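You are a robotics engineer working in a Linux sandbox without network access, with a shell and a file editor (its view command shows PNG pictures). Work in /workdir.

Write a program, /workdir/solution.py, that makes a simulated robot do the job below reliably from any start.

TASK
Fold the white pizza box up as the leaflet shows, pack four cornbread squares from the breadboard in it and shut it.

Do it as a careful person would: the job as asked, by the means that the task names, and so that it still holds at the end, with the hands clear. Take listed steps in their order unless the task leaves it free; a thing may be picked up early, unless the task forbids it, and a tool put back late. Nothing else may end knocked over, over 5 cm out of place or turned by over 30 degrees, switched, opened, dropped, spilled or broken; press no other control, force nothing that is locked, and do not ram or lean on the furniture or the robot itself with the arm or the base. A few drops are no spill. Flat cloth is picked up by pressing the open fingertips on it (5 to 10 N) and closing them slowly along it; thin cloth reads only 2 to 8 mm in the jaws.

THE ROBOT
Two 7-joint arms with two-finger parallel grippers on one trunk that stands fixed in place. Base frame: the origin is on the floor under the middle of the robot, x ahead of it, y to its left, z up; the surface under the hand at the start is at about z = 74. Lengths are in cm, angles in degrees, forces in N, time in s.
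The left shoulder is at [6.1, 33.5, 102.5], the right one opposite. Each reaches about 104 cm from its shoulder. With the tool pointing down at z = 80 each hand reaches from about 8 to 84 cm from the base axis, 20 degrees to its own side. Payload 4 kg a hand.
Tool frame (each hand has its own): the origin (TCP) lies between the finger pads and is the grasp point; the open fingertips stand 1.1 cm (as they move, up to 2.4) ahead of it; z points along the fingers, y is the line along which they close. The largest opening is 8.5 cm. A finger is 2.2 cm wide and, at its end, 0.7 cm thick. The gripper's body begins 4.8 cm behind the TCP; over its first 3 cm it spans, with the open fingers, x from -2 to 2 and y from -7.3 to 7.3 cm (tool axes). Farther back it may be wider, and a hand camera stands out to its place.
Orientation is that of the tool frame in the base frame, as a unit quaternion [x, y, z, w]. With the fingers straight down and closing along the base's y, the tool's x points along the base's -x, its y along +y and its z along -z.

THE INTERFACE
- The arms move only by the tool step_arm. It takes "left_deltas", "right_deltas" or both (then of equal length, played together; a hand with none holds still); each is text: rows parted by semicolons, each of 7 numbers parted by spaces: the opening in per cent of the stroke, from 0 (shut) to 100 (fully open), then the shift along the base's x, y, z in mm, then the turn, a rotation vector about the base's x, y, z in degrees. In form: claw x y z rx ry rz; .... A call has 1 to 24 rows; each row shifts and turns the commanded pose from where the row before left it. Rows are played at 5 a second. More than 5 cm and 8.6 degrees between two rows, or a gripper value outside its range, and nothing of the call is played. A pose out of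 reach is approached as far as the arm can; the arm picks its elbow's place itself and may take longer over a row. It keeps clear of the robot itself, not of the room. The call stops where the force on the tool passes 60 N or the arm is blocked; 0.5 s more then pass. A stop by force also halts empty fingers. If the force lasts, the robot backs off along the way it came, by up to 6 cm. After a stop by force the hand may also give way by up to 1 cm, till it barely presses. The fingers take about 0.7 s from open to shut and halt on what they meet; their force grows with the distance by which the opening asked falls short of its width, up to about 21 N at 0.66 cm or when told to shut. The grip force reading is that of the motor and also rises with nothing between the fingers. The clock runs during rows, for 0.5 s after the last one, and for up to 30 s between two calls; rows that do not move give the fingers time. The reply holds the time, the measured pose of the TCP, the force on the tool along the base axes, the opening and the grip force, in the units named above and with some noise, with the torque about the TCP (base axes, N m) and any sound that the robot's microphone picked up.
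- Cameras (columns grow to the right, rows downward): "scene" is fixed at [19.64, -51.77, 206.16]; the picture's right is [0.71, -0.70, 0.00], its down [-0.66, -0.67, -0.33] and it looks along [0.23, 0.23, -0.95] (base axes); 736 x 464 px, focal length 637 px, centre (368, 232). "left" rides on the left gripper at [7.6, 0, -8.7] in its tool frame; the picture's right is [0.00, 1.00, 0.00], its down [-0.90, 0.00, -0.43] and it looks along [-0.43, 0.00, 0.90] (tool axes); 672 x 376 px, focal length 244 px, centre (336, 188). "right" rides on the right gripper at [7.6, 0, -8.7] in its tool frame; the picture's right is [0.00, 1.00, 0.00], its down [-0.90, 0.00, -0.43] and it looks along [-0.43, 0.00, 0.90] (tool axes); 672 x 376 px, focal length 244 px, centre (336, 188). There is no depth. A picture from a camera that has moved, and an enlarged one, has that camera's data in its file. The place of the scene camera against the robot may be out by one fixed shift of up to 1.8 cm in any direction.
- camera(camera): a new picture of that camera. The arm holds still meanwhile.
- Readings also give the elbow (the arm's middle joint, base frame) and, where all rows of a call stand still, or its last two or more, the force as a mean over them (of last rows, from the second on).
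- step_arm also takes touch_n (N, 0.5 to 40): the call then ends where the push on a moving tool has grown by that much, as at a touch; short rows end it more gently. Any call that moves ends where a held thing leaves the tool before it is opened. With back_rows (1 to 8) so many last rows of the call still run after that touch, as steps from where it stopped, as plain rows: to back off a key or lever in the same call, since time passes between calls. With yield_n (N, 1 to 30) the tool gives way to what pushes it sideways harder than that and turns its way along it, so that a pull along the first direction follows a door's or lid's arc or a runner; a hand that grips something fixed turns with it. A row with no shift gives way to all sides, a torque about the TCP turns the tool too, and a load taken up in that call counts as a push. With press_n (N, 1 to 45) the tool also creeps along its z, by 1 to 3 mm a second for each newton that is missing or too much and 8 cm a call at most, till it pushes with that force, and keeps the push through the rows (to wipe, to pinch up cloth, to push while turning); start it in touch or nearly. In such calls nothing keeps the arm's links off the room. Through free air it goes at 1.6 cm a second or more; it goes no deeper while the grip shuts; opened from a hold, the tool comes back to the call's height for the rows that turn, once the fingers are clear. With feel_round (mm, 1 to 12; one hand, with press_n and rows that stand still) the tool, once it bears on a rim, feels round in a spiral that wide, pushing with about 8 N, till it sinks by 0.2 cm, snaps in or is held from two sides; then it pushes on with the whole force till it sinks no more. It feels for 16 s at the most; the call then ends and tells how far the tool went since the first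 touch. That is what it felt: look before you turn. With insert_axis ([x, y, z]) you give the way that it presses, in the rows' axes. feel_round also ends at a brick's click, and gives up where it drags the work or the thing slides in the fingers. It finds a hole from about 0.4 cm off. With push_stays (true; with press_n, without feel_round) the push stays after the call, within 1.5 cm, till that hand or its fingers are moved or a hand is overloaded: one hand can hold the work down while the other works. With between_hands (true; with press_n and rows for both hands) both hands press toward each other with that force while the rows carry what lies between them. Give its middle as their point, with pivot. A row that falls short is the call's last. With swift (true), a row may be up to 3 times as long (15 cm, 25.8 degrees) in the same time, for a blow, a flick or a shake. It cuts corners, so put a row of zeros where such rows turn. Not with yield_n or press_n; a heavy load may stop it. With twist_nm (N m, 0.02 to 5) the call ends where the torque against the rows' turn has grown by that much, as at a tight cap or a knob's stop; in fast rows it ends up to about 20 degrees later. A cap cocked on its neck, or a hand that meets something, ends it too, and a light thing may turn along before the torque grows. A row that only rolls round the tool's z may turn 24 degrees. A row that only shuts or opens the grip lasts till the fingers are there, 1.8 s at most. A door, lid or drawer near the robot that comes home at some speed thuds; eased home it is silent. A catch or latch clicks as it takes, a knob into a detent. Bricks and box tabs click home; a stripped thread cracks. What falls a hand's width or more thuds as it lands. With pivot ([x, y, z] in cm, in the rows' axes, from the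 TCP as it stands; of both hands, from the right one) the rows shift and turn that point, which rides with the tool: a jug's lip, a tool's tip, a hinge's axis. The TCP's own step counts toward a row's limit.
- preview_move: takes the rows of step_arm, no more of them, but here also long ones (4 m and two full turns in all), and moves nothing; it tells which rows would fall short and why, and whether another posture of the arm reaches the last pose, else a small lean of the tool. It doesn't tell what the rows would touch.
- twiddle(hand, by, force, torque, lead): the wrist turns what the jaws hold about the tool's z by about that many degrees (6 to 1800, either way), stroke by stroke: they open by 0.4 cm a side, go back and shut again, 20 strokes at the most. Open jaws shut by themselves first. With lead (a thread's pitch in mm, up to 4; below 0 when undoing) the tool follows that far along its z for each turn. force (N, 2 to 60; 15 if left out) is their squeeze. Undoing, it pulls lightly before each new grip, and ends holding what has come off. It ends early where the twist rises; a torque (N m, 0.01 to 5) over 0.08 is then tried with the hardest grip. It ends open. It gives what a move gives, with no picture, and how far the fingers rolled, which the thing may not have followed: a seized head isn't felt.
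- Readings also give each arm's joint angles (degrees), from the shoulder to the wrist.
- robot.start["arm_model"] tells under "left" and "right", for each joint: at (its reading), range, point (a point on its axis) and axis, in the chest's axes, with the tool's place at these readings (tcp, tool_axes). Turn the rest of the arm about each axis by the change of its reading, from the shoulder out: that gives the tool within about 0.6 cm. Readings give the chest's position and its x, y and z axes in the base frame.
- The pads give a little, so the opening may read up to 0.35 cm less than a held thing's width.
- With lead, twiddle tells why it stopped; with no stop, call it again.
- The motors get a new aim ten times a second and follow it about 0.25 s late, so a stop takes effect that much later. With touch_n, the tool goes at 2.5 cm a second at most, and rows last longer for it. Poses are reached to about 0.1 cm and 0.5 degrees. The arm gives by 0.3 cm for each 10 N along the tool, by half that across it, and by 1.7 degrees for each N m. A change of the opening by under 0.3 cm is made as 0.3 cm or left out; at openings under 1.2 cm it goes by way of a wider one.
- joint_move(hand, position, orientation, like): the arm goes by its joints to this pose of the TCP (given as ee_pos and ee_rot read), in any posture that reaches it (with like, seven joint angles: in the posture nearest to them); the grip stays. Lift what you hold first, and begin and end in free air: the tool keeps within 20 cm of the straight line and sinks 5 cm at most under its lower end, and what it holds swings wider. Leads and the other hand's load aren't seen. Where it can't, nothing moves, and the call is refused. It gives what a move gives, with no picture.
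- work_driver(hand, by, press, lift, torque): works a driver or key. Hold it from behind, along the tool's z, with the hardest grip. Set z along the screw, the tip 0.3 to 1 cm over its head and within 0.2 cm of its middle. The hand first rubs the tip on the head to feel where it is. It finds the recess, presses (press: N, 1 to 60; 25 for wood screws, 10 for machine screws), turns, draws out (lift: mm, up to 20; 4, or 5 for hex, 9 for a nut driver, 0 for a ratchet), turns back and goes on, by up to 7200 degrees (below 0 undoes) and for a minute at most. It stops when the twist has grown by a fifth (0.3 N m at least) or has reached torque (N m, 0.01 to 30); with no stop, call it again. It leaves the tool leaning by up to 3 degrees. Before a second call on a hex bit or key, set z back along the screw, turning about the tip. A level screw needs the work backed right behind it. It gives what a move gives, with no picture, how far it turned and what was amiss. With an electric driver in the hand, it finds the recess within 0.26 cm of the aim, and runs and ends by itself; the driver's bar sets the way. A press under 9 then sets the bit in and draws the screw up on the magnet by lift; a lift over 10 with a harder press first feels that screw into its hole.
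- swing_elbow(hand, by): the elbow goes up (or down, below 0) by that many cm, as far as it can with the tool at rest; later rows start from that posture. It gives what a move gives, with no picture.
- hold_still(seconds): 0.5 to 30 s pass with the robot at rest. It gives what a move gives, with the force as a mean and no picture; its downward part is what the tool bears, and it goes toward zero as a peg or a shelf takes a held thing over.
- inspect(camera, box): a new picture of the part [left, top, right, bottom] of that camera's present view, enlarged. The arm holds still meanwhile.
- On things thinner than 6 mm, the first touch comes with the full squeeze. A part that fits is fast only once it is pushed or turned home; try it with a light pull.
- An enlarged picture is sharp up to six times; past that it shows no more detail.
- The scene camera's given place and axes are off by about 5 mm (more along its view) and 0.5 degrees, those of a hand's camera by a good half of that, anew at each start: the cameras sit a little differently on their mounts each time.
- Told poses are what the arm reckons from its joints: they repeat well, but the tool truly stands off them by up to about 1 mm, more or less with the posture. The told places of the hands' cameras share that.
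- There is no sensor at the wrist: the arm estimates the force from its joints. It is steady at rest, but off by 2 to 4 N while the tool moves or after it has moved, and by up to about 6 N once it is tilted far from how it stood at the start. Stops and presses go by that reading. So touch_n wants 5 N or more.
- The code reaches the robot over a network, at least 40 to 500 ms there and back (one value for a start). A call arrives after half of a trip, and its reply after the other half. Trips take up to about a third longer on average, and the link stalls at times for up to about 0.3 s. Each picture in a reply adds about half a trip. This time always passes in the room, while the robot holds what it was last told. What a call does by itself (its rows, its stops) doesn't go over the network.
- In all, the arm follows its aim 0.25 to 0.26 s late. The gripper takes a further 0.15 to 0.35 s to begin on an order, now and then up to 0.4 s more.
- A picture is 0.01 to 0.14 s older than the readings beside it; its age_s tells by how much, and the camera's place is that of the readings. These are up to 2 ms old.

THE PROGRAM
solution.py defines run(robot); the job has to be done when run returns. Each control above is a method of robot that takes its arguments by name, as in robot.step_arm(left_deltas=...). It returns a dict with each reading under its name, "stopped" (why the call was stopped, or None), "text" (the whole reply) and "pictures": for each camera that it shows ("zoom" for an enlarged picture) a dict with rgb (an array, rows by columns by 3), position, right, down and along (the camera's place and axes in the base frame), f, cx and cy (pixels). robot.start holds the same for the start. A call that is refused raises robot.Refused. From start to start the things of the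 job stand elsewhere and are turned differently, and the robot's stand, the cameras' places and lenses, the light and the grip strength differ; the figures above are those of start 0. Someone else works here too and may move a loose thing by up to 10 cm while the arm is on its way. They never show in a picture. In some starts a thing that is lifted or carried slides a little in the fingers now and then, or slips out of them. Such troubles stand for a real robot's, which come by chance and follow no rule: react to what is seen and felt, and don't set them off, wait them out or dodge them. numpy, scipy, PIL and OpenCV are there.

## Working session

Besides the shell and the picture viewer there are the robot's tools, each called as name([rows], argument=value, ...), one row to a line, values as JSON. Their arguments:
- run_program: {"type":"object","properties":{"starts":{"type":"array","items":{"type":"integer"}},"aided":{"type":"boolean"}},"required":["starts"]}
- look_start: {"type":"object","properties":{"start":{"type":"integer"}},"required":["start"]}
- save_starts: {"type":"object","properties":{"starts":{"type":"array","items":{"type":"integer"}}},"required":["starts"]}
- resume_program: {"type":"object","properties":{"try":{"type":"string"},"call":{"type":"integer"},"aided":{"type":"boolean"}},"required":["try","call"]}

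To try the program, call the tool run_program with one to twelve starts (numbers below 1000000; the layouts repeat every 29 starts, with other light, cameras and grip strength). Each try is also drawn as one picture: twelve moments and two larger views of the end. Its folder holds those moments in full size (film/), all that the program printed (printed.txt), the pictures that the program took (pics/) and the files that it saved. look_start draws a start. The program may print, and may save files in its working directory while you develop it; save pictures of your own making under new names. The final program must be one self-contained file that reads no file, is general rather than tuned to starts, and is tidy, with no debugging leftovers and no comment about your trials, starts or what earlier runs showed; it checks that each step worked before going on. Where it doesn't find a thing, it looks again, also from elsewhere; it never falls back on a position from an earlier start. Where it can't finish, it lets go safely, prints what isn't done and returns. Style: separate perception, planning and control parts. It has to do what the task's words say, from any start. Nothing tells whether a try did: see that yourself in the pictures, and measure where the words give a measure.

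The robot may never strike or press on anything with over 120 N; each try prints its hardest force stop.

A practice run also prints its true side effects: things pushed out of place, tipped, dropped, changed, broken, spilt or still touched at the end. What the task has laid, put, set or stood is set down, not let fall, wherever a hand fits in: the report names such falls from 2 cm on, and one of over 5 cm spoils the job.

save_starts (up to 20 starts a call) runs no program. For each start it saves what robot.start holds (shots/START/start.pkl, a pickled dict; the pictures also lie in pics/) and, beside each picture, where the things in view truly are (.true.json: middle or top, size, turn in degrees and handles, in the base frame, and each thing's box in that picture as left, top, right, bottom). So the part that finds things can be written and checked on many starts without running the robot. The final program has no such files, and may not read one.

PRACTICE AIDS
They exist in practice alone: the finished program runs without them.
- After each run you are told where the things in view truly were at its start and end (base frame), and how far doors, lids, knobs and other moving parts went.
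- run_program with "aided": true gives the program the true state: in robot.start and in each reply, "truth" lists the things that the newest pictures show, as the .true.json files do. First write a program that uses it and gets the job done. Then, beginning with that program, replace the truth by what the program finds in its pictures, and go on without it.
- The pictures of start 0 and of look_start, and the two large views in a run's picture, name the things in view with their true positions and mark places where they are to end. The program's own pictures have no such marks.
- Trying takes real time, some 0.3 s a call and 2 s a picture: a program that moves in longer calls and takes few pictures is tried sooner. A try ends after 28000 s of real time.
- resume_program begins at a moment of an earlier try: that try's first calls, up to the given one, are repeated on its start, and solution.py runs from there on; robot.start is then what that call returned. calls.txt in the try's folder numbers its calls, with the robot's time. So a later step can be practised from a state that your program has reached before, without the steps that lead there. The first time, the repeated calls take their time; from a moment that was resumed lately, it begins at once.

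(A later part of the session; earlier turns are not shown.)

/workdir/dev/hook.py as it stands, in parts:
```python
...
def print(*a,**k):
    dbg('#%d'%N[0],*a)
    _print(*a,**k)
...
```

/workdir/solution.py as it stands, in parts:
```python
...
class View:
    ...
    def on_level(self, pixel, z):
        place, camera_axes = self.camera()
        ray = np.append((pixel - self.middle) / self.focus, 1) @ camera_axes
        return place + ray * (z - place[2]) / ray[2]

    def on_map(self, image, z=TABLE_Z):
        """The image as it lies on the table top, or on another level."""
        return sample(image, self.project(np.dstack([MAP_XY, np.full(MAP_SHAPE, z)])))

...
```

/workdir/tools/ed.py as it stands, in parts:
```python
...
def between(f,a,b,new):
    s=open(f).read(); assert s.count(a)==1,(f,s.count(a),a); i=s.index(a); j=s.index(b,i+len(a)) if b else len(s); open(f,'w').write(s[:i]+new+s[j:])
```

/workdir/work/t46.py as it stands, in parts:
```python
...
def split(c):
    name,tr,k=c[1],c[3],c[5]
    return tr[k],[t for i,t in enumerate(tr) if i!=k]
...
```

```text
truly, at the start (base frame, cm): white pizza box middle [61.6, -26.9, 74.2], turned 142.0 degrees; cornbread square middle [64.2, 6.4, 76.5], turned 82.0 degrees; white pizza box inside top [61.5, -27.1, 74.3], turned 142.0 degrees; cornbread square middle [65.5, 14.3, 76.5], turned 77.0 degrees; cornbread square middle [55.1, 8.0, 76.5], turned 79.0 degrees; cornbread square middle [56.5, 15.9, 76.5], turned 83.0 degrees; breadboard middle [60.3, 11.1, 74.5], turned 80.0 degrees; napkin middle [55.7, 32.2, 75.8], its own corners [[59.8, 34.4, 74.1], [65.3, 28.4, 74.1], [57.2, 23.3, 74.1], [44.6, 41.0, 74.1]], 29% lying open; white pizza box right back ear middle [45.7, -29.3, 74.2], turned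 to -0.0 degrees (shut 90.0, open 0.0); white pizza box right side middle [52.8, -20.1, 74.2], turned to -0.0 degrees (shut 90.0, open 0.0); white pizza box back wall middle [54.4, -36.1, 74.2], turned to -0.1 degrees (shut 90.0, open 0.0); white pizza box right lid wing middle [39.5, -39.0, 74.1], turned to 0.0 degrees (shut 90.0, open 0.0); white pizza box right front ear middle [60.0, -10.8, 74.2], turned to -0.0 degrees (shut 90.0, open 0.0); white pizza box lid middle [47.7, -44.9, 74.1], turned to 0.1 degrees (shut 90.0, open 0.0); white pizza box front wall middle [68.7, -17.7, 74.2], turned to -0.0 degrees (shut 90.0, open 0.0); white pizza box left back ear middle [63.3, -42.9, 74.2], turned to -0.0 degrees (shut 90.0, open 0.0)
truly, at the end (base frame, cm): white pizza box middle [49.7, -9.2, 74.1], turned -165.0 degrees; cornbread square middle [54.0, -11.7, 75.8], turned 15.0 degrees; white pizza box inside top [49.8, -9.4, 74.3], turned -165.0 degrees; cornbread square middle [47.3, -13.4, 75.8], turned 15.0 degrees; cornbread square middle [52.3, -5.3, 75.8], turned 15.0 degrees; cornbread square middle [45.7, -7.1, 75.8], turned 15.0 degrees; napkin middle [55.7, 32.2, 75.8], its own corners [[59.8, 34.4, 74.1], [65.3, 28.4, 74.1], [57.2, 23.3, 74.1], [44.6, 41.0, 74.1]], 29% lying open; white pizza box wall top middle [47.4, -0.7, 79.1], turned to 89.7 degrees (shut 90.0, open 0.0); white pizza box front wall middle [47.3, -0.3, 76.6], turned to 89.4 degrees (shut 90.0, open 0.0); white pizza box inner wall middle [47.5, -1.0, 76.6], turned to 89.5 degrees (shut 90.0, open 0.0); breadboard middle [60.3, 11.1, 74.5], turned 80.0 degrees; green t-shirt middle [57.2, -70.9, 77.0], its own corners (two of the hem, then the upper outer ends) [[58.3, -74.1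, 74.9], [59.0, -71.5, 74.1], [65.8, -65.1, 74.1], [47.2, -73.6, 74.2]], the middle of its top edge [55.5, -66.5, 74.2], 21% lying open; white pizza box right back ear middle [46.3, -19.3, 76.6], turned to 89.4 degrees (shut 90.0, open 0.0); white pizza box lid middle [49.9, -9.9, 78.9], turned to 93.2 degrees (shut 90.0, open 0.0); white pizza box right lid wing middle [42.0, -11.7, 77.0], turned to 93.6 degrees (shut 90.0, open 0.0); white pizza box right side middle [41.3, -11.5, 76.6], turned to 89.3 degrees (shut 90.0, open 0.0)
truly, parts that move: white pizza box right back ear turns from 90 (shut) to 0 (open) degrees: -0 at the start, -26.3 to 142.1 on the way, 89.4 at the end; white pizza box right side turns from 90 (shut) to 0 (open) degrees: -0 at the start, -0 to 145.6 on the way, 89.3 at the end; white pizza box back wall turns from 90 (shut) to 0 (open) degrees: -0.1 at the start, -1.5 to 90.5 on the way, 87.5 at the end; white pizza box right lid wing turns from 90 (shut) to 0 (open) degrees: 0 at the start, 0 to 159.8 on the way, 93.6 at the end; white pizza box right front ear turns from 90 (shut) to 0 (open) degrees: -0 at the start, -26.4 to 141.1 on the way, 89.6 at the end; white pizza box lid turns from 90 (shut) to 0 (open) degrees: 0.1 at the start, -0.2 to 93.2 on the way, 93.2 at the end; white pizza box front wall turns from 90 (shut) to 0 (open) degrees: -0 at the start, -0.1 to 90.5 on the way, 89.4 at the end; white pizza box left back ear turns from 90 (shut) to 0 (open) degrees: -0 at the start, -14 to 142.2 on the way, 89.4 at the end
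Trying again, because the inner wall does not lie against the ears.

start 113: the program ran to its end; ended at 1082 s after 474 calls; force stops 0; side effects: none; picture: runs/081_start113/film.png
truly, at the start (base frame, cm): white pizza box middle [61.4, -17.1, 74.2], turned 119.0 degrees; cornbread square middle [69.7, 7.0, 76.5], turned -9.0 degrees; white pizza box inside top [61.3, -17.2, 74.3], turned 119.0 degrees; cornbread square middle [61.7, 7.8, 76.5], turned -4.0 degrees; cornbread square middle [62.6, 17.0, 76.5], turned -7.0 degrees; cornbread square middle [70.6, 16.2, 76.5], turned -3.0 degrees; white pizza box back wall middle [51.3, -22.7, 74.2], turned to -0.1 degrees (shut 90.0, open 0.0); white pizza box right back ear middle [46.0, -13.0, 74.2], turned to -0.0 degrees (shut 90.0, open 0.0); white pizza box right side middle [56.1, -7.4, 74.2], turned to -0.0 degrees (shut 90.0, open 0.0); white pizza box lid middle [41.5, -28.1, 74.1], turned to 0.1 degrees (shut 90.0, open 0.0); white pizza box right lid wing middle [36.4, -19.3, 74.1], turned to 0.0 degrees (shut 90.0, open 0.0); white pizza box left back ear middle [56.7, -32.4, 74.2], turned to -0.0 degrees (shut 90.0, open 0.0); napkin middle [65.7, 32.2, 75.8], its own corners [[69.8, 34.4, 74.1], [75.3, 28.4, 74.1], [67.2, 23.3, 74.1], [54.6, 41.0, 74.1]], 29% lying open; white pizza box left side middle [66.8, -26.8, 74.2], turned to -0.0 degrees (shut 90.0, open 0.0); breadboard middle [66.2, 12.0, 74.5], turned -6.0 degrees; white pizza box left lid wing middle [46.1, -37.1, 74.1], turned to 0.0 degrees (shut 90.0, open 0.0)
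truly, at the end (base frame, cm): white pizza box middle [48.4, -19.3, 74.1], turned 178.0 degrees; cornbread square middle [51.6, -22.8, 75.8], turned -3.0 degrees; white pizza box inside top [48.4, -19.5, 74.3], turned 178.0 degrees; cornbread square middle [45.0, -22.4, 75.8], turned -3.0 degrees; cornbread square middle [52.1, -16.3, 75.8], turned -3.0 degrees; cornbread square middle [45.2, -16.0, 75.8], turned -3.0 degrees; white pizza box right back ear middle [42.1, -27.9, 76.6], turned to 89.4 degrees (shut 90.0, open 0.0); white pizza box back wall middle [48.0, -28.5, 76.6], turned to 87.5 degrees (shut 90.0, open 0.0); white pizza box left back ear middle [54.0, -28.4, 76.6], turned to 89.4 degrees (shut 90.0, open 0.0); white pizza box lid middle [48.4, -20.0, 78.9], turned to 93.3 degrees (shut 90.0, open 0.0); white pizza box right lid wing middle [40.3, -19.3, 77.0], turned to 93.1 degrees (shut 90.0, open 0.0); napkin middle [65.7, 32.2, 75.8], its own corners [[69.8, 34.4, 74.1], [75.3, 28.4, 74.1], [67.2, 23.3, 74.1], [54.6, 41.0, 74.1]], 29% lying open; white pizza box right side middle [39.7, -18.9, 76.6], turned to 89.4 degrees (shut 90.0, open 0.0); breadboard middle [66.2, 12.0, 74.5], turned -6.0 degrees; white pizza box wall top middle [48.8, -10.4, 79.1], turned to 89.0 degrees (shut 90.0, open 0.0); white pizza box front wall middle [48.8, -10.1, 76.6], turned to 89.4 degrees (shut 90.0, open 0.0)
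truly, parts that move: white pizza box back wall turns from 90 (shut) to 0 (open) degrees: -0.1 at the start, -1.2 to 90.5 on the way, 87.5 at the end; white pizza box right back ear turns from 90 (shut) to 0 (open) degrees: -0 at the start, -26.1 to 142.4 on the way, 89.4 at the end; white pizza box right side turns from 90 (shut) to 0 (open) degrees: -0 at the start, -0 to 145.6 on the way, 89.4 at the end; white pizza box lid turns from 90 (shut) to 0 (open) degrees: 0.1 at the start, -0.2 to 93.3 on the way, 93.3 at the end; white pizza box right lid wing turns from 90 (shut) to 0 (open) degrees: 0 at the start, 0 to 158.6 on the way, 93.1 at the end; white pizza box left back ear turns from 90 (shut) to 0 (open) degrees: -0 at the start, -16.9 to 142 on the way, 89.4 at the end; white pizza box left side turns from 90 (shut) to 0 (open) degrees: -0 at the start, -0 to 142.2 on the way, 89.4 at the end; white pizza box left lid wing turns from 90 (shut) to 0 (open) degrees: 0 at the start, 0 to 157.6 on the way, 92.6 at the end

start 114: the program ran to its end; ended at 1243 s after 485 calls; force stops 0; side effects: none; picture: runs/081_start114/film.png
truly, at the start (base frame, cm): white pizza box middle [66.6, -25.8, 74.2], turned -179.0 degrees; cornbread square middle [66.2, 2.7, 76.5], turned -77.0 degrees; white pizza box inside top [66.6, -26.0, 74.3], turned -179.0 degrees; cornbread square middle [72.9, 12.9, 76.5], turned -75.0 degrees; cornbread square middle [75.1, 5.2, 76.5], turned -71.0 degrees; cornbread square middle [64.1, 10.4, 76.5], turned -72.0 degrees; white pizza box right side middle [55.5, -26.0, 74.2], turned to -0.0 degrees (shut 90.0, open 0.0); napkin middle [65.7, 27.2, 75.8], its own corners [[69.8, 29.4, 74.1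], [75.3, 23.4, 74.1], [67.2, 18.4, 74.1], [54.6, 36.0, 74.1]], 29% lying open; white pizza box right back ear middle [55.7, -37.5, 74.2], turned to -0.0 degrees (shut 90.0, open 0.0); white pizza box right front ear middle [55.4, -14.2, 74.2], turned to -0.0 degrees (shut 90.0, open 0.0); breadboard middle [69.6, 7.8, 74.5], turned -74.0 degrees; white pizza box back wall middle [66.8, -37.5, 74.2], turned to -0.1 degrees (shut 90.0, open 0.0); white pizza box right lid wing middle [56.8, -49.0, 74.1], turned to 0.0 degrees (shut 90.0, open 0.0); white pizza box front wall middle [66.5, -14.2, 74.2], turned to -0.0 degrees (shut 90.0, open 0.0); white pizza box wall top middle [66.4, -11.4, 74.2], turned to -0.0 degrees (shut 90.0, open 0.0); white pizza box inner wall middle [66.4, -8.7, 74.2], turned to 0.0 degrees (shut 90.0, open 0.0)
truly, at the end (base frame, cm): white pizza box middle [46.6, -19.4, 74.1], turned 180.0 degrees; cornbread square middle [50.1, -22.6, 75.8], turned 180.0 degrees; white pizza box inside top [46.6, -19.5, 74.3], turned 180.0 degrees; cornbread square middle [43.2, -22.6, 75.8], turned 180.0 degrees; cornbread square middle [50.2, -16.2, 75.8], turned 180.0 degrees; cornbread square middle [43.2, -16.0, 75.8], turned 180.0 degrees; white pizza box right back ear middle [40.6, -28.2, 76.6], turned to 89.4 degrees (shut 90.0, open 0.0); white pizza box back wall middle [46.5, -28.6, 76.6], turned to 87.5 degrees (shut 90.0, open 0.0); white pizza box left back ear middle [52.5, -28.2, 76.6], turned to 89.4 degrees (shut 90.0, open 0.0); napkin middle [65.7, 27.2, 75.8], its own corners [[69.8, 29.4, 74.1], [75.3, 23.4, 74.1], [67.2, 18.4, 74.1], [54.6, 36.0, 74.1]], 29% lying open; white pizza box lid middle [46.6, -20.1, 78.9], turned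 to 93.3 degrees (shut 90.0, open 0.0); white pizza box right lid wing middle [38.5, -19.7, 77.0], turned to 94.2 degrees (shut 90.0, open 0.0); white pizza box right side middle [37.9, -19.3, 76.6], turned to 89.4 degrees (shut 90.0, open 0.0); white pizza box wall top middle [46.6, -10.5, 79.1], turned to 89.5 degrees (shut 90.0, open 0.0); white pizza box front wall middle [46.6, -10.2, 76.6], turned to 89.4 degrees (shut 90.0, open 0.0); white pizza box inner wall middle [46.6, -10.9, 76.6], turned to 89.7 degrees (shut 90.0, open 0.0)
truly, parts that move: white pizza box right side turns from 90 (shut) to 0 (open) degrees: -0 at the start, -0 to 144.3 on the way, 89.4 at the end; white pizza box right back ear turns from 90 (shut) to 0 (open) degrees: -0 at the start, -22.5 to 141.9 on the way, 89.4 at the end; white pizza box right front ear turns from 90 (shut) to 0 (open) degrees: -0 at the start, -22.6 to 141.3 on the way, 89.6 at the end; white pizza box back wall turns from 90 (shut) to 0 (open) degrees: -0.1 at the start, -1.2 to 90.5 on the way, 87.5 at the end; white pizza box right lid wing turns from 90 (shut) to 0 (open) degrees: 0 at the start, 0 to 160.1 on the way, 94.2 at the end; white pizza box front wall turns from 90 (shut) to 0 (open) degrees: -0 at the start, -0.1 to 90.6 on the way, 89.4 at the end; white pizza box wall top turns from 90 (shut) to 0 (open) degrees: -0 at the start, -0 to 91 on the way, 89.5 at the end; white pizza box inner wall turns from 90 (shut) to 0 (open) degrees: 0 at the start, 0 to 123.3 on the way, 89.7 at the end

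start 115: the program ran to its end; ended at 1199 s after 543 calls; force stops 0; side effects: none; picture: runs/081_start115/film.png
truly, at the start (base frame, cm): white pizza box middle [61.2, -29.1, 74.2], turned 34.0 degrees; cornbread square middle [75.9, 6.1, 76.5], turned -93.0 degrees; white pizza box inside top [61.1, -29.0, 74.3], turned 34.0 degrees; cornbread square middle [85.1, 5.3, 76.5], turned -96.0 degrees; cornbread square middle [75.2, -1.8, 76.5], turned -98.0 degrees; cornbread square middle [84.3, -2.7, 76.5], turned -92.0 degrees; white pizza box right lid wing middle [56.7, -4.4, 74.1], turned to 0.0 degrees (shut 90.0, open 0.0); white pizza box left back ear middle [45.5, -25.7, 74.2], turned to -0.0 degrees (shut 90.0, open 0.0); white pizza box lid flap middle [42.6, -1.4, 74.2], turned to 0.0 degrees (shut 90.0, open 0.0); napkin middle [65.7, 22.2, 75.8], its own corners [[69.8, 24.4, 74.1], [75.3, 18.4, 74.1], [67.2, 13.4, 74.1], [54.6, 31.0, 74.1]], 29% lying open; white pizza box left side middle [52.0, -35.3, 74.2], turned to -0.0 degrees (shut 90.0, open 0.0); white pizza box back wall middle [54.7, -19.5, 74.2], turned to -0.1 degrees (shut 90.0, open 0.0); white pizza box lid middle [48.5, -10.3, 74.1], turned to 0.1 degrees (shut 90.0, open 0.0); white pizza box left lid wing middle [39.9, -15.6, 74.1], turned to 0.0 degrees (shut 90.0, open 0.0); white pizza box right back ear middle [63.9, -13.3, 74.2], turned to -0.0 degrees (shut 90.0, open 0.0); white pizza box left front ear middle [58.5, -45.1, 74.2], turned to -0.0 degrees (shut 90.0, open 0.0)
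truly, at the end (base frame, cm): white pizza box middle [48.2, -20.0, 74.1], turned -179.0 degrees; cornbread square middle [52.4, -23.6, 75.8], turned -180.0 degrees; white pizza box inside top [48.2, -20.2, 74.3], turned -179.0 degrees; cornbread square middle [45.3, -23.6, 75.8], turned 180.0 degrees; cornbread square middle [52.2, -17.3, 75.8], turned -180.0 degrees; cornbread square middle [45.5, -17.1, 75.8], turned -180.0 degrees; white pizza box right back ear middle [42.4, -29.0, 76.6], turned to 89.4 degrees (shut 90.0, open 0.0); white pizza box back wall middle [48.4, -29.3, 76.6], turned to 87.5 degrees (shut 90.0, open 0.0); white pizza box left back ear middle [54.3, -28.8, 76.6], turned to 89.4 degrees (shut 90.0, open 0.0); napkin middle [65.7, 22.2, 75.8], its own corners [[69.8, 24.4, 74.1], [75.3, 18.4, 74.1], [67.2, 13.4, 74.1], [54.6, 31.0, 74.1]], 29% lying open; white pizza box right lid wing middle [40.1, -20.6, 77.0], turned to 92.7 degrees (shut 90.0, open 0.0); white pizza box lid middle [48.2, -20.7, 78.9], turned to 93.4 degrees (shut 90.0, open 0.0); white pizza box right side middle [39.5, -20.2, 76.6], turned to 89.4 degrees (shut 90.0, open 0.0); white pizza box wall top middle [48.0, -11.2, 79.1], turned to 89.5 degrees (shut 90.0, open 0.0); white pizza box left lid wing middle [56.2, -20.3, 77.0], turned to 94.9 degrees (shut 90.0, open 0.0); white pizza box front wall middle [48.0, -10.9, 76.6], turned to 89.4 degrees (shut 90.0, open 0.0)
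truly, parts that move: white pizza box right lid wing turns from 90 (shut) to 0 (open) degrees: 0 at the start, 0 to 157.8 on the way, 92.7 at the end; white pizza box left back ear turns from 90 (shut) to 0 (open) degrees: -0 at the start, -25 to 141.8 on the way, 89.4 at the end; white pizza box lid flap turns from 90 (shut) to 0 (open) degrees: 0 at the start, 0 to 115.5 on the way, 86.3 at the end; white pizza box left side turns from 90 (shut) to 0 (open) degrees: -0 at the start, -0 to 145.2 on the way, 89.4 at the end; white pizza box back wall turns from 90 (shut) to 0 (open) degrees: -0.1 at the start, -1.6 to 90.5 on the way, 87.5 at the end; white pizza box lid turns from 90 (shut) to 0 (open) degrees: 0.1 at the start, -0.4 to 93.4 on the way, 93.4 at the end; white pizza box left lid wing turns from 90 (shut) to 0 (open) degrees: 0 at the start, 0 to 161.8 on the way, 94.9 at the end; white pizza box right back ear turns from 90 (shut) to 0 (open) degrees: -0 at the start, -27.9 to 141.8 on the way, 89.4 at the end
Trying again, because a move was cut short (stopped in row 15 (right hand): the force on the tool changed by as much as was asked; the commanded pose now lies on the row's line, as far along as the tool got).
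```

```bash
cd /workdir; cp solution.py work/final_081.py; ls runs/081_start104 runs/081_start104/film; python3 - <<'E'
from PIL import Image
im=Image.open('/workdir/runs/081_start104/film.png'); print(im.size)
E
```

```text
runs/081_start104:
calls.txt
film
film.png
pics
printed.txt
solution.py

runs/081_start104/film:
00_0s.png
01_53s.png
02_117s.png
03_182s.png
04_258s.png
05_440s.png
06_546s.png
07_656s.png
08_736s.png
09_843s.png
10_1024s.png
11_1087s.png
(1280, 1000)
```

View /workdir/runs/081_start115/film.png

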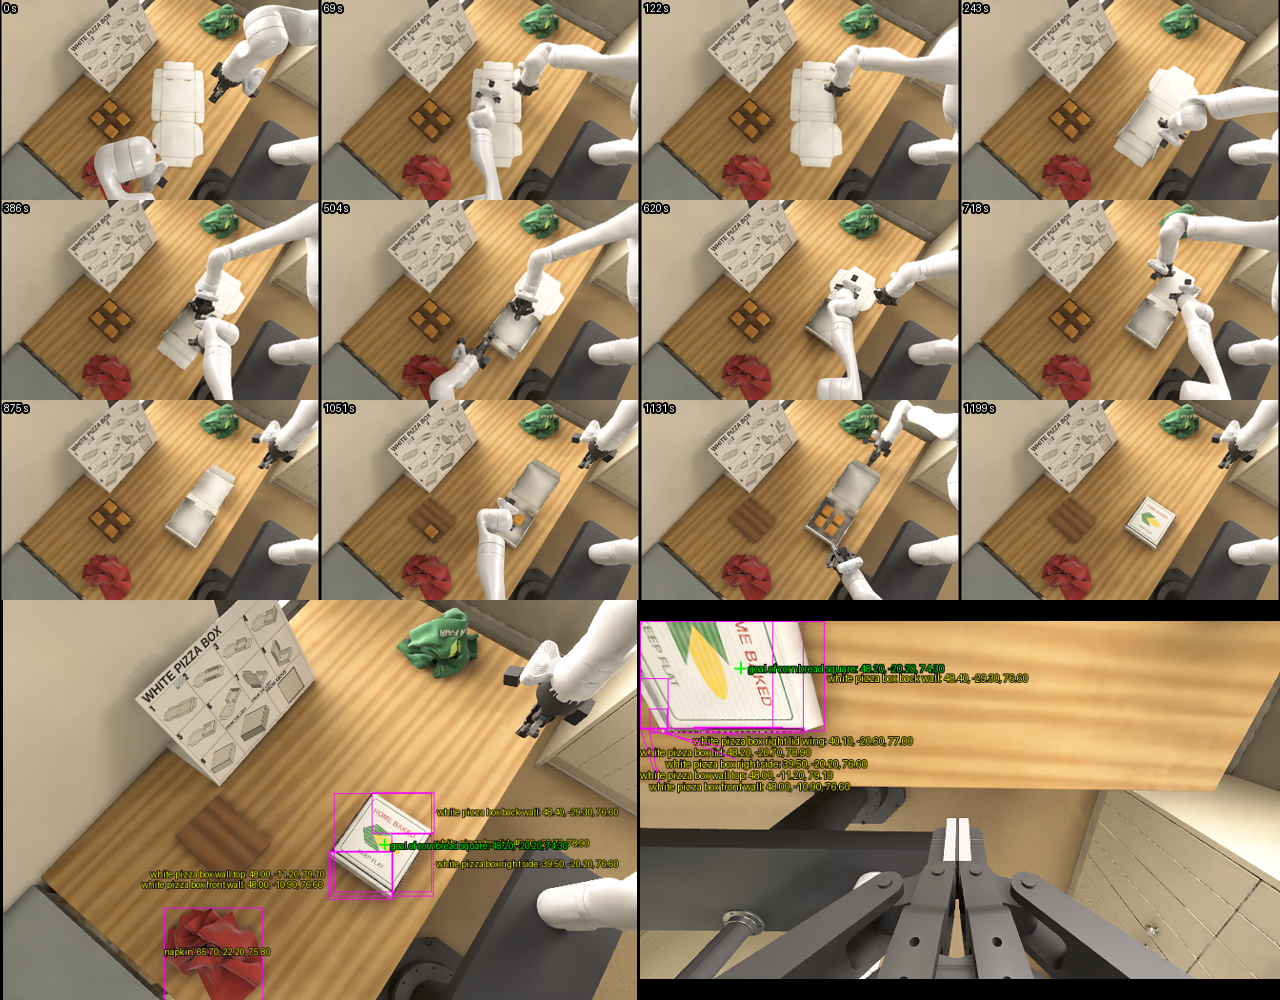

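```bash
cd /workdir; python3 - <<'E'
from PIL import Image,ImageDraw
import glob
W=Image.new('RGB',(4*320,3*200))
for i,s in enumerate(range(104,116)):
    im=Image.open(sorted(glob.glob('runs/081_start%d/film/*.png'%s))[-1]).convert('RGB').resize((320,200)); ImageDraw.Draw(im).text((3,3),str(s),fill='blue'); W.paste(im,(320*(i%4),200*(i//4)))
W.save('work/ends081.png')
E
ls work | grep -i -E "leaf|sheet" ; ls pics | head
```

```text
(no output)
```

View /workdir/work/ends081.png

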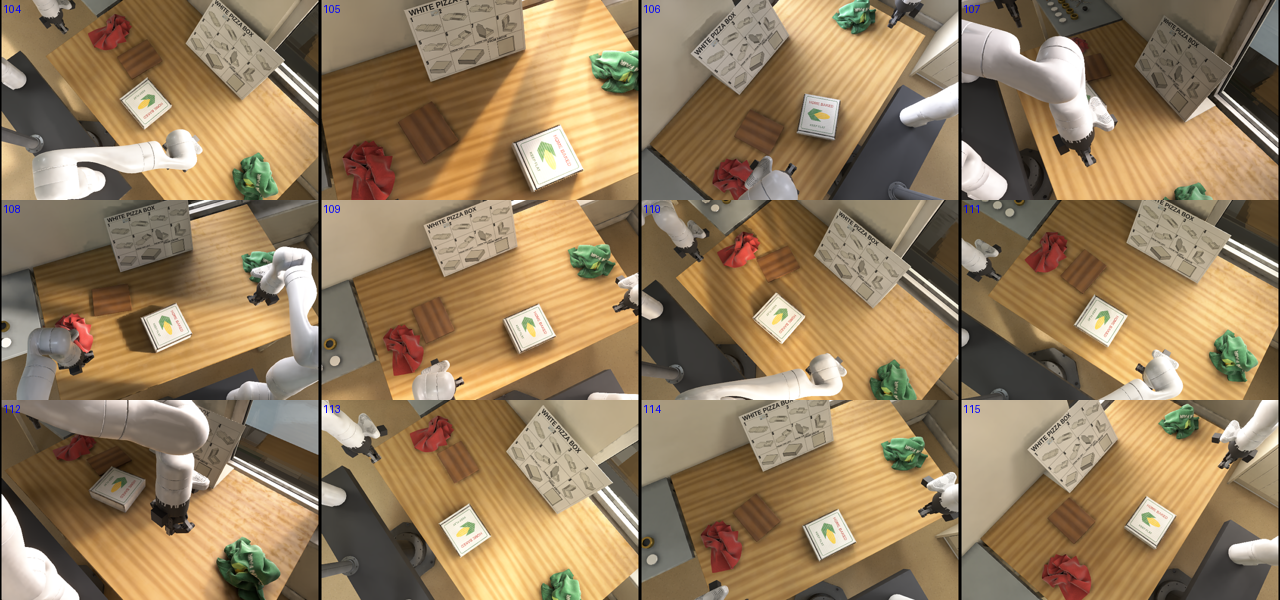

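```bash
cd /workdir; python3 - <<'E'
import ast,re,collections
src=open('solution.py').read(); t=ast.parse(src)
names=collections.Counter(re.findall(r'[A-Za-z_][A-Za-z_0-9]*',src))
defs=[n.name for n in ast.walk(t) if isinstance(n,(ast.FunctionDef,ast.ClassDef))]
consts=[x.id for n in t.body if isinstance(n,ast.Assign) for tg in n.targets for x in ast.walk(tg) if isinstance(x,ast.Name)]
print('unused:',[d for d in defs+consts if names[d]<2])
for f in ast.walk(t):
    if isinstance(f,ast.FunctionDef):
        st={x.id for x in ast.walk(f) if isinstance(x,ast.Name) and isinstance(x.ctx,ast.Store)}|{a.arg for a in f.args.args}
        ld={x.id for x in ast.walk(f) if isinstance(x,ast.Name) and isinstance(x.ctx,ast.Load)}
        if st-ld-{'_','self'}: print('unused local',f.name,st-ld-{'_','self'})
print('lines',src.count('\n'),'longest',max(map(len,src.split('\n'))))
E
grep -n -i -E "open\(|pickle|truth|dbg|debug|trial|run [0-9]|start [0-9]|layout|TODO|print\(" solution.py | cut -c1-160; sed -n 1,75p solution.py
```

```text
unused: ['on_level']
unused local carry_out {'what'}
lines 1864 longest 137
1478:            print("Stopped because %s. Not done: %s." % (trouble, "; ".join(step[0] for step in steps)))
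1493:                print("Trying again, because %s." % trouble)
"""Folds a pizza box from its flat blank, packs four cornbread squares in it and shuts it.

Geometry describes the box and the squares, perception fits them to the pictures, planning gives
the poses of the hands, and control plays these and checks each step before it goes on.
"""
import itertools
import re

import cv2
import numpy as np
from scipy.optimize import least_squares
from scipy.spatial.transform import Rotation


class Trouble(Exception):
    """A step did not go as it should."""


class OutOfReach(Trouble):
    """An arm could not go where it was sent."""


# ======================================================================================
# Geometry: lengths in cm, angles in degrees
# ======================================================================================
EX, EY, UP = np.eye(3)
TABLE_Z = 74.0


def vec(*values):
    return np.array(values, float)


def unit(v):
    return np.asarray(v, float) / np.linalg.norm(v)


def wrap(angle):
    return (angle + 180) % 360 - 180


def azimuth(v):
    return np.degrees(np.arctan2(v[1], v[0]))


def cos_sin(angle):
    return np.cos(np.radians(angle)), np.sin(np.radians(angle))


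def heading(angle):
    return vec(*cos_sin(angle), 0)


def rotation(vector):
    return cv2.Rodrigues(np.radians(np.asarray(vector, float)))[0]


def turn(axis, angle):
    return rotation(unit(axis) * angle)


def rotation_vector(R):
    return np.degrees(Rotation.from_matrix(R).as_rotvec())


def axes(z, x):
    """The orientation whose z is the given one and whose x is as near as can be to x."""
    z = unit(z)
    x = unit(x - z * (x @ z))
    return np.column_stack([x, np.cross(z, x), z])


# ======================================================================================
# The box: rigid panels on creases, described as the flat blank lies
# (origin under the middle of the base, x along the front wall, y toward the lid)
```

```bash
cd /workdir; grep -n "on_level" -B2 -A6 src/*.py | cut -c1-170; grep -n "on_level" work/lib.py work/mock.py dev/hook.py | head -3; sed -n '/^def cake_contrast/,/^class Room/p' src/b_see.py; grep -n "^[A-Z_]* = \|^[A-Z_, ]* = " src/c_plan.py | tail -8 | cut -c1-170
```

```text
src/b_see.py-60-        return self.middle + self.focus * seen[..., :2] / np.maximum(seen[..., 2:], 1.0)
src/b_see.py-61-
src/b_see.py:62:    def on_level(self, pixel, z):
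src/b_see.py-63-        place, camera_axes = self.camera()
src/b_see.py-64-        ray = np.append((pixel - self.middle) / self.focus, 1) @ camera_axes
src/b_see.py-65-        return place + ray * (z - place[2]) / ray[2]
src/b_see.py-66-
src/b_see.py-67-    def on_map(self, image, z=TABLE_Z):
src/b_see.py-68-        """The image as it lies on the table top, or on another level."""
def cake_contrast(view, colour, level):
    """On the map of this level: by how much a patch of the colour, as big as a square, outglows what lies around."""
    seen, glow, cake = (view.on_map(image, level) for image in (view.clear, view.glow * view.clear, colour))
    radius = np.linalg.norm(np.indices((21, 21)) - 10, axis=0) * MAP_CELL

    def mean(image, where):
        kernel = where.astype(np.float32) / where.sum()
        return cv2.filter2D(image, -1, kernel) / np.maximum(cv2.filter2D(seen, -1, kernel), 1e-3)

    disc, ring = radius < 2.1, (radius > 3.4) & (radius < 4.6)
    whole = cv2.blur(seen, (11, 11)) > 0.8
    return np.where(whole & (mean(cake, disc) > 0.7), mean(glow, disc) - mean(glow, ring), 0)


def peaks(contrast, apart):
    return MAP_XY[(contrast > 0.3) & (contrast == cv2.dilate(contrast, np.ones((int(2 * apart / MAP_CELL) + 1,) * 2)))]


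def find_squares(view, box, packed=False):
    """The squares that lie flat in the box, or those outside it."""
    level = TABLE_Z + 2.5
    spots = peaks(cake_contrast(view, view.warm if packed else view.cake, level), 3)
    fits = [fit_square(view, x, y, packed) for x, y in spots if box.holds(vec(x, y, level)) == packed]
    return merged(square for square, share in fits if share > (0.25 if packed else 0.6))


def find_fallen(views, spot, others):
    """The square that fell near the spot, however it has landed among the others, if its outline shows clearly."""
    def fit(guess, reaches):
        def make(values):
            return Square(*values[:3], 0, tumble=rotation(values[3:]) @ guess.R)

        values, found, count = fit_outline(views, lambda values: (make(values).solids(), None), [*guess.foot, 0, 0, 0],
                                           vec(2, 2, 2, 25, 25, 25), View.cake_edges, reaches)
        return found / max(count, 20 * len(views)), make(values)

    def best(guesses, reaches):
        fits = sorted((fit(guess, reaches) for guess in guesses), key=lambda fit: -fit[0])
        return [(share, square) for share, square in fits
                if all(np.linalg.norm(square.centre - other.centre) > 2.4 for other in others)]

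    tumbles = [turn(UP, yaw) @ turn(EX, tilt) for yaw in range(0, 180, 45) for tilt in (0, 70, 110)]
    rough = best([Square(x, y, level - CAKE[2] / 2, 0, tumble=tumble) for level in TABLE_Z + vec(2.5, 5)
                  for x, y in peaks(np.mean([cake_contrast(view, view.warm, level) for view in views], axis=0), 2)
                  if np.hypot(x - spot[0], y - spot[1]) < 9 for tumble in tumbles], (9, 5))
    fine = best([Square(*square.foot, yaw, tumble=square.R) for _, square in rough[:6] for yaw in (0, 90)], (5, 3, 2.5))
    return fine[0][1] if fine and fine[0][0] > 0.5 else None


def merged(squares):
    """The squares without those that were seen twice."""
    kept = []
    for square in squares:
        kept += [square] * all(np.linalg.norm(square.foot - other.foot) > 3.5 for other in kept)
    return kept


def flat_cover(solids):
    mask = np.zeros(MAP_SHAPE, np.uint8)
    for corners in solids:
        cells = np.round((corners[:, :2] - MAP_ORIGIN) / MAP_CELL).astype(np.int32)
        cv2.fillConvexPoly(mask, cv2.convexHull(cells[:, ::-1]), 1)
    return mask


def signed_distance(mask):
    outside, inside = (cv2.distanceTransform(part, cv2.DIST_L2, 5) for part in (1 - mask, mask))
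    return MAP_CELL * (outside - inside)


class Room:
302:    TOP = 142
360:        R = leaning(-self.box.R @ EY, self.box.R @ EX, 20)
366:    SPAN, LENGTH = 7.5, FLAP_Y - LID_Y
420:SLOTS = ((-3.4, 3.5), (3.4, 3.5), (-3.4, -3.0), (3.4, -3.0))
421:RETRIEVAL_Z = TABLE_Z + 11.5                             # from here a square clears the walls, however it is held
422:CAKE_WIDTHS = vec(CAKE[1], CAKE[0], CAKE[0] - 0.35)      # the long way, the short way, and dented
423:FINGER = ((0, 0), (0, 0.7), (0.65, 1.25), (2.5, 0), (2.5, 1.3), (4.2, 2.9))      # cm behind its tip, and out from its pad
517:            R = leaning(heading(direction), -heading(direction), lean)
```

```bash
cd /workdir; python3 - <<'E'
import sys; sys.path.insert(0,'tools'); from ed import *
between(B,'    def on_level(self, pixel, z):','    def on_map(','')
sub(E,'print("Trying again, because %s." % trouble)','print("Another try to see that %s, because %s." % (what, trouble))')
E
./mkfinal; diff work/final_081.py solution.py; rm -rf work/src_082; cp -r src work/src_082; cp solution.py work/final_082.py; timeout 400 python3 -u work/mock.py 3 2>&1 | tail -3
```

```text
243,247d242
<     def on_level(self, pixel, z):
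<         place, camera_axes = self.camera()
<         ray = np.append((pixel - self.middle) / self.focus, 1) @ camera_axes
<         return place + ray * (z - place[2]) / ray[2]
< 
1493c1488
<                 print("Trying again, because %s." % trouble)
---
>                 print("Another try to see that %s, because %s." % (what, trouble))
3 t=921 s(48,-20,180) l(37,-8,205) | room -2.7 take/hold_square/set_jaws
```

run_program(starts=[116,117,118,119,120,121,122,123,124,125,126,127])

```text
start 116: the program ran to its end; ended at 1182 s after 510 calls; force stops 0; side effects: none; picture: runs/082_start116/film.png
truly, at the start (base frame, cm): white pizza box middle [63.1, -27.6, 74.2], turned 161.0 degrees; cornbread square middle [50.7, 4.8, 76.5], turned 98.0 degrees; white pizza box inside top [63.1, -27.7, 74.3], turned 161.0 degrees; cornbread square middle [60.5, -2.5, 76.5], turned 97.0 degrees; cornbread square middle [51.3, -3.2, 76.5], turned 94.0 degrees; cornbread square middle [59.9, 5.5, 76.5], turned 92.0 degrees; napkin middle [55.7, 22.2, 75.8], its own corners [[59.8, 24.4, 74.1], [65.3, 18.4, 74.1], [57.2, 13.3, 74.1], [44.6, 31.0, 74.1]], 29% lying open; white pizza box right back ear middle [48.9, -35.0, 74.2], turned to -0.0 degrees (shut 90.0, open 0.0); white pizza box right side middle [52.6, -24.0, 74.2], turned to -0.0 degrees (shut 90.0, open 0.0); white pizza box back wall middle [59.4, -38.6, 74.2], turned to -0.1 degrees (shut 90.0, open 0.0); white pizza box right lid wing middle [46.2, -46.2, 74.1], turned to 0.0 degrees (shut 90.0, open 0.0); breadboard middle [55.6, 1.1, 74.5], turned 95.0 degrees; white pizza box lid middle [55.9, -49.1, 74.1], turned to 0.1 degrees (shut 90.0, open 0.0); white pizza box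 left back ear middle [70.0, -42.1, 74.2], turned to -0.0 degrees (shut 90.0, open 0.0); white pizza box right front ear middle [56.4, -12.9, 74.2], turned to -0.0 degrees (shut 90.0, open 0.0); white pizza box left side middle [73.7, -31.1, 74.2], turned to -0.0 degrees (shut 90.0, open 0.0)
truly, at the end (base frame, cm): white pizza box middle [48.2, -19.5, 74.1], turned -180.0 degrees; cornbread square middle [51.8, -22.9, 75.8], turned 0.0 degrees; white pizza box inside top [48.2, -19.7, 74.3], turned -180.0 degrees; cornbread square middle [45.0, -22.9, 75.8], turned 1.0 degrees; cornbread square middle [51.8, -16.2, 75.8], turned 1.0 degrees; cornbread square middle [44.9, -16.3, 75.8], turned 1.0 degrees; napkin middle [55.7, 22.2, 75.8], its own corners [[59.8, 24.4, 74.1], [65.3, 18.4, 74.1], [57.2, 13.3, 74.1], [44.6, 31.0, 74.1]], 29% lying open; white pizza box right back ear middle [42.4, -28.4, 76.6], turned to 89.4 degrees (shut 90.0, open 0.0); white pizza box back wall middle [48.3, -28.8, 76.6], turned to 87.5 degrees (shut 90.0, open 0.0); white pizza box left back ear middle [54.2, -28.3, 76.6], turned to 89.4 degrees (shut 90.0, open 0.0); breadboard middle [55.6, 1.1, 74.5], turned 95.0 degrees; white pizza box lid middle [48.2, -20.2, 78.9], turned to 93.3 degrees (shut 90.0, open 0.0); white pizza box right lid wing middle [40.2, -20.0, 77.0], turned to 94.0 degrees (shut 90.0, open 0.0); white pizza box right side middle [39.6, -19.6, 76.6], turned to 89.4 degrees (shut 90.0, open 0.0); white pizza box wall top middle [48.2, -10.6, 79.1], turned to 90.4 degrees (shut 90.0, open 0.0); white pizza box front wall middle [48.2, -10.3, 76.6], turned to 89.4 degrees (shut 90.0, open 0.0)
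truly, parts that move: white pizza box right back ear turns from 90 (shut) to 0 (open) degrees: -0 at the start, -19.3 to 142.4 on the way, 89.4 at the end; white pizza box right side turns from 90 (shut) to 0 (open) degrees: -0 at the start, -0 to 143.1 on the way, 89.4 at the end; white pizza box back wall turns from 90 (shut) to 0 (open) degrees: -0.1 at the start, -0.3 to 90.5 on the way, 87.5 at the end; white pizza box right lid wing turns from 90 (shut) to 0 (open) degrees: 0 at the start, 0 to 160.1 on the way, 94 at the end; white pizza box lid turns from 90 (shut) to 0 (open) degrees: 0.1 at the start, -0.3 to 93.3 on the way, 93.3 at the end; white pizza box left back ear turns from 90 (shut) to 0 (open) degrees: -0 at the start, -19.3 to 142.2 on the way, 89.4 at the end; white pizza box right front ear turns from 90 (shut) to 0 (open) degrees: -0 at the start, -19.3 to 141 on the way, 89.6 at the end; white pizza box left side turns from 90 (shut) to 0 (open) degrees: -0 at the start, -0 to 143.1 on the way, 89.5 at the end

start 117: the program ran to its end; ended at 1152 s after 518 calls; force stops 0; side effects: none; picture: runs/082_start117/film.png
truly, at the start (base frame, cm): white pizza box middle [60.8, -18.2, 74.1], turned 166.0 degrees; cornbread square middle [68.2, 7.7, 76.5], turned 90.0 degrees; white pizza box inside top [60.7, -18.4, 74.3], turned 166.0 degrees; cornbread square middle [59.3, 15.9, 76.5], turned 91.0 degrees; cornbread square middle [59.0, 7.9, 76.5], turned 87.0 degrees; cornbread square middle [68.4, 15.7, 76.5], turned 85.0 degrees; white pizza box right back ear middle [47.2, -26.8, 74.1], turned to 0.0 degrees (shut 90.0, open 0.0); white pizza box right side middle [50.0, -15.5, 74.1], turned to 0.0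 degrees (shut 90.0, open 0.0); white pizza box back wall middle [57.9, -29.5, 74.1], turned to -0.0 degrees (shut 90.0, open 0.0); white pizza box right lid wing middle [45.4, -38.1, 74.1], turned to 0.0 degrees (shut 90.0, open 0.0); white pizza box right front ear middle [52.9, -4.2, 74.1], turned to -0.0 degrees (shut 90.0, open 0.0); white pizza box lid middle [55.2, -40.3, 74.1], turned to 0.0 degrees (shut 90.0, open 0.0); white pizza box front wall middle [63.6, -7.0, 74.1], turned to -0.0 degrees (shut 90.0, open 0.0); white pizza box left back ear middle [68.7, -32.2, 74.1], turned to 0.0 degrees (shut 90.0, open 0.0); white pizza box left side middle [71.6, -20.9, 74.1], turned to 0.0 degrees (shut 90.0, open 0.0); napkin middle [60.7, 32.2, 75.8], its own corners [[64.8, 34.4, 74.1], [70.3, 28.4, 74.1], [62.2, 23.4, 74.1], [49.6, 41.0, 74.1]], 29% lying open
truly, at the end (base frame, cm): white pizza box middle [49.1, -8.1, 74.1], turned -165.0 degrees; cornbread square middle [53.5, -10.3, 75.8], turned 14.0 degrees; white pizza box inside top [49.2, -8.3, 74.3], turned -165.0 degrees; cornbread square middle [46.9, -12.0, 75.8], turned 15.0 degrees; cornbread square middle [51.7, -4.0, 75.8], turned 14.0 degrees; cornbread square middle [45.3, -5.8, 75.8], turned 15.0 degrees; white pizza box wall top middle [46.8, 0.4, 79.1], turned to 89.3 degrees (shut 90.0, open 0.0); white pizza box front wall middle [46.7, 0.8, 76.6], turned to 89.4 degrees (shut 90.0, open 0.0); white pizza box inner wall middle [46.9, 0.1, 76.6], turned to 89.8 degrees (shut 90.0, open 0.0); napkin middle [60.7, 32.2, 75.8], its own corners [[64.8, 34.4, 74.1], [70.3, 28.4, 74.1], [62.2, 23.4, 74.1], [49.6, 41.0, 74.1]], 29% lying open; breadboard middle [63.7, 11.8, 74.5], turned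 88.0 degrees; white pizza box lid middle [49.3, -8.8, 78.9], turned to 93.2 degrees (shut 90.0, open 0.0); green t-shirt middle [62.2, -70.9, 77.0], its own corners (two of the hem, then the upper outer ends) [[63.3, -74.1, 74.9], [64.0, -71.5, 74.1], [70.8, -65.1, 74.1], [52.2, -73.6, 74.2]], the middle of its top edge [60.5, -66.5, 74.2], 21% lying open; white pizza box right lid wing middle [41.5, -10.6, 77.0], turned to 94.7 degrees (shut 90.0, open 0.0); white pizza box right side middle [40.7, -10.4, 76.6], turned to 89.3 degrees (shut 90.0, open 0.0); white pizza box right back ear middle [45.7, -18.2, 76.6], turned to 89.4 degrees (shut 90.0, open 0.0)
truly, parts that move: white pizza box right back ear turns from 90 (shut) to 0 (open) degrees: 0 at the start, -26.6 to 142.2 on the way, 89.4 at the end; white pizza box right side turns from 90 (shut) to 0 (open) degrees: 0 at the start, 0 to 145.8 on the way, 89.3 at the end; white pizza box back wall turns from 90 (shut) to 0 (open) degrees: -0 at the start, -1.8 to 90.5 on the way, 87.5 at the end; white pizza box right lid wing turns from 90 (shut) to 0 (open) degrees: 0 at the start, 0 to 160.9 on the way, 94.7 at the end; white pizza box right front ear turns from 90 (shut) to 0 (open) degrees: -0 at the start, -26.7 to 141.2 on the way, 89.6 at the end; white pizza box lid turns from 90 (shut) to 0 (open) degrees: 0 at the start, -0.2 to 93.2 on the way, 93.2 at the end; white pizza box front wall turns from 90 (shut) to 0 (open) degrees: -0 at the start, -0 to 90.6 on the way, 89.4 at the end; white pizza box left back ear turns from 90 (shut) to 0 (open) degrees: 0 at the start, -18.6 to 142.4 on the way, 89.4 at the end
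Another try to see that the flap is folded, because the finger finds no edge.

start 118: the program ran to its end; ended at 1098 s after 502 calls; force stops 0; side effects: none; picture: runs/082_start118/film.png
truly, at the start (base frame, cm): white pizza box middle [59.9, -22.7, 74.2], turned -166.0 degrees; cornbread square middle [53.6, 2.6, 76.5], turned -60.0 degrees; white pizza box inside top [59.9, -22.8, 74.3], turned -166.0 degrees; cornbread square middle [49.3, 9.3, 76.5], turned -55.0 degrees; cornbread square middle [57.0, 14.3, 76.5], turned -58.0 degrees; cornbread square middle [61.3, 7.6, 76.5], turned -54.0 degrees; white pizza box right side middle [49.1, -25.3, 74.2], turned to -0.0 degrees (shut 90.0, open 0.0); breadboard middle [55.3, 8.4, 74.5], turned -57.0 degrees; white pizza box right front ear middle [46.3, -13.9, 74.2], turned to -0.0 degrees (shut 90.0, open 0.0); napkin middle [55.7, 32.2, 75.8], its own corners [[59.8, 34.4, 74.1], [65.3, 28.4, 74.1], [57.2, 23.3, 74.1], [44.6, 41.0, 74.1]], 29% lying open; white pizza box right back ear middle [51.9, -36.6, 74.2], turned to -0.0 degrees (shut 90.0, open 0.0); white pizza box front wall middle [57.1, -11.4, 74.2], turned to -0.0 degrees (shut 90.0, open 0.0); white pizza box wall top middle [56.4, -8.7, 74.2], turned to -0.0 degrees (shut 90.0, open 0.0); white pizza box back wall middle [62.7, -34.0, 74.2], turned to -0.1 degrees (shut 90.0, open 0.0); white pizza box inner wall middle [55.8, -6.0, 74.2], turned to 0.0 degrees (shut 90.0, open 0.0); white pizza box left side middle [70.7, -20.0, 74.2], turned to -0.0 degrees (shut 90.0, open 0.0)
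truly, at the end (base frame, cm): white pizza box middle [40.7, -10.2, 74.1], turned -161.0 degrees; cornbread square middle [45.0, -12.4, 75.8], turned -161.0 degrees; white pizza box inside top [40.8, -10.4, 74.3], turned -161.0 degrees; cornbread square middle [38.7, -14.5, 75.8], turned -161.0 degrees; cornbread square middle [43.0, -6.2, 75.8], turned -161.0 degrees; cornbread square middle [36.3, -8.5, 75.8], turned -161.0 degrees; white pizza box wall top middle [37.8, -1.8, 79.1], turned to 89.7 degrees (shut 90.0, open 0.0); napkin middle [55.7, 32.2, 75.8], its own corners [[59.8, 34.4, 74.1], [65.3, 28.4, 74.1], [57.2, 23.3, 74.1], [44.6, 41.0, 74.1]], 29% lying open; white pizza box front wall middle [37.7, -1.5, 76.6], turned to 89.4 degrees (shut 90.0, open 0.0); white pizza box inner wall middle [37.9, -2.2, 76.6], turned to 89.5 degrees (shut 90.0, open 0.0); breadboard middle [55.3, 8.4, 74.5], turned -57.0 degrees; white pizza box right front ear middle [32.4, -3.7, 76.6], turned to 89.6 degrees (shut 90.0, open 0.0); green t-shirt middle [57.2, -70.9, 77.0], its own corners (two of the hem, then the upper outer ends) [[58.3, -74.1, 74.9], [59.0, -71.5, 74.1], [65.8, -65.1, 74.1], [47.2, -73.6, 74.2]], the middle of its top edge [55.5, -66.5, 74.2], 21% lying open; white pizza box right back ear middle [38.0, -20.5, 76.6], turned to 89.4 degrees (shut 90.0, open 0.0); white pizza box lid middle [40.9, -10.9, 78.9], turned to 93.2 degrees (shut 90.0, open 0.0); white pizza box left side middle [48.9, -7.4, 76.6], turned to 89.3 degrees (shut 90.0, open 0.0)
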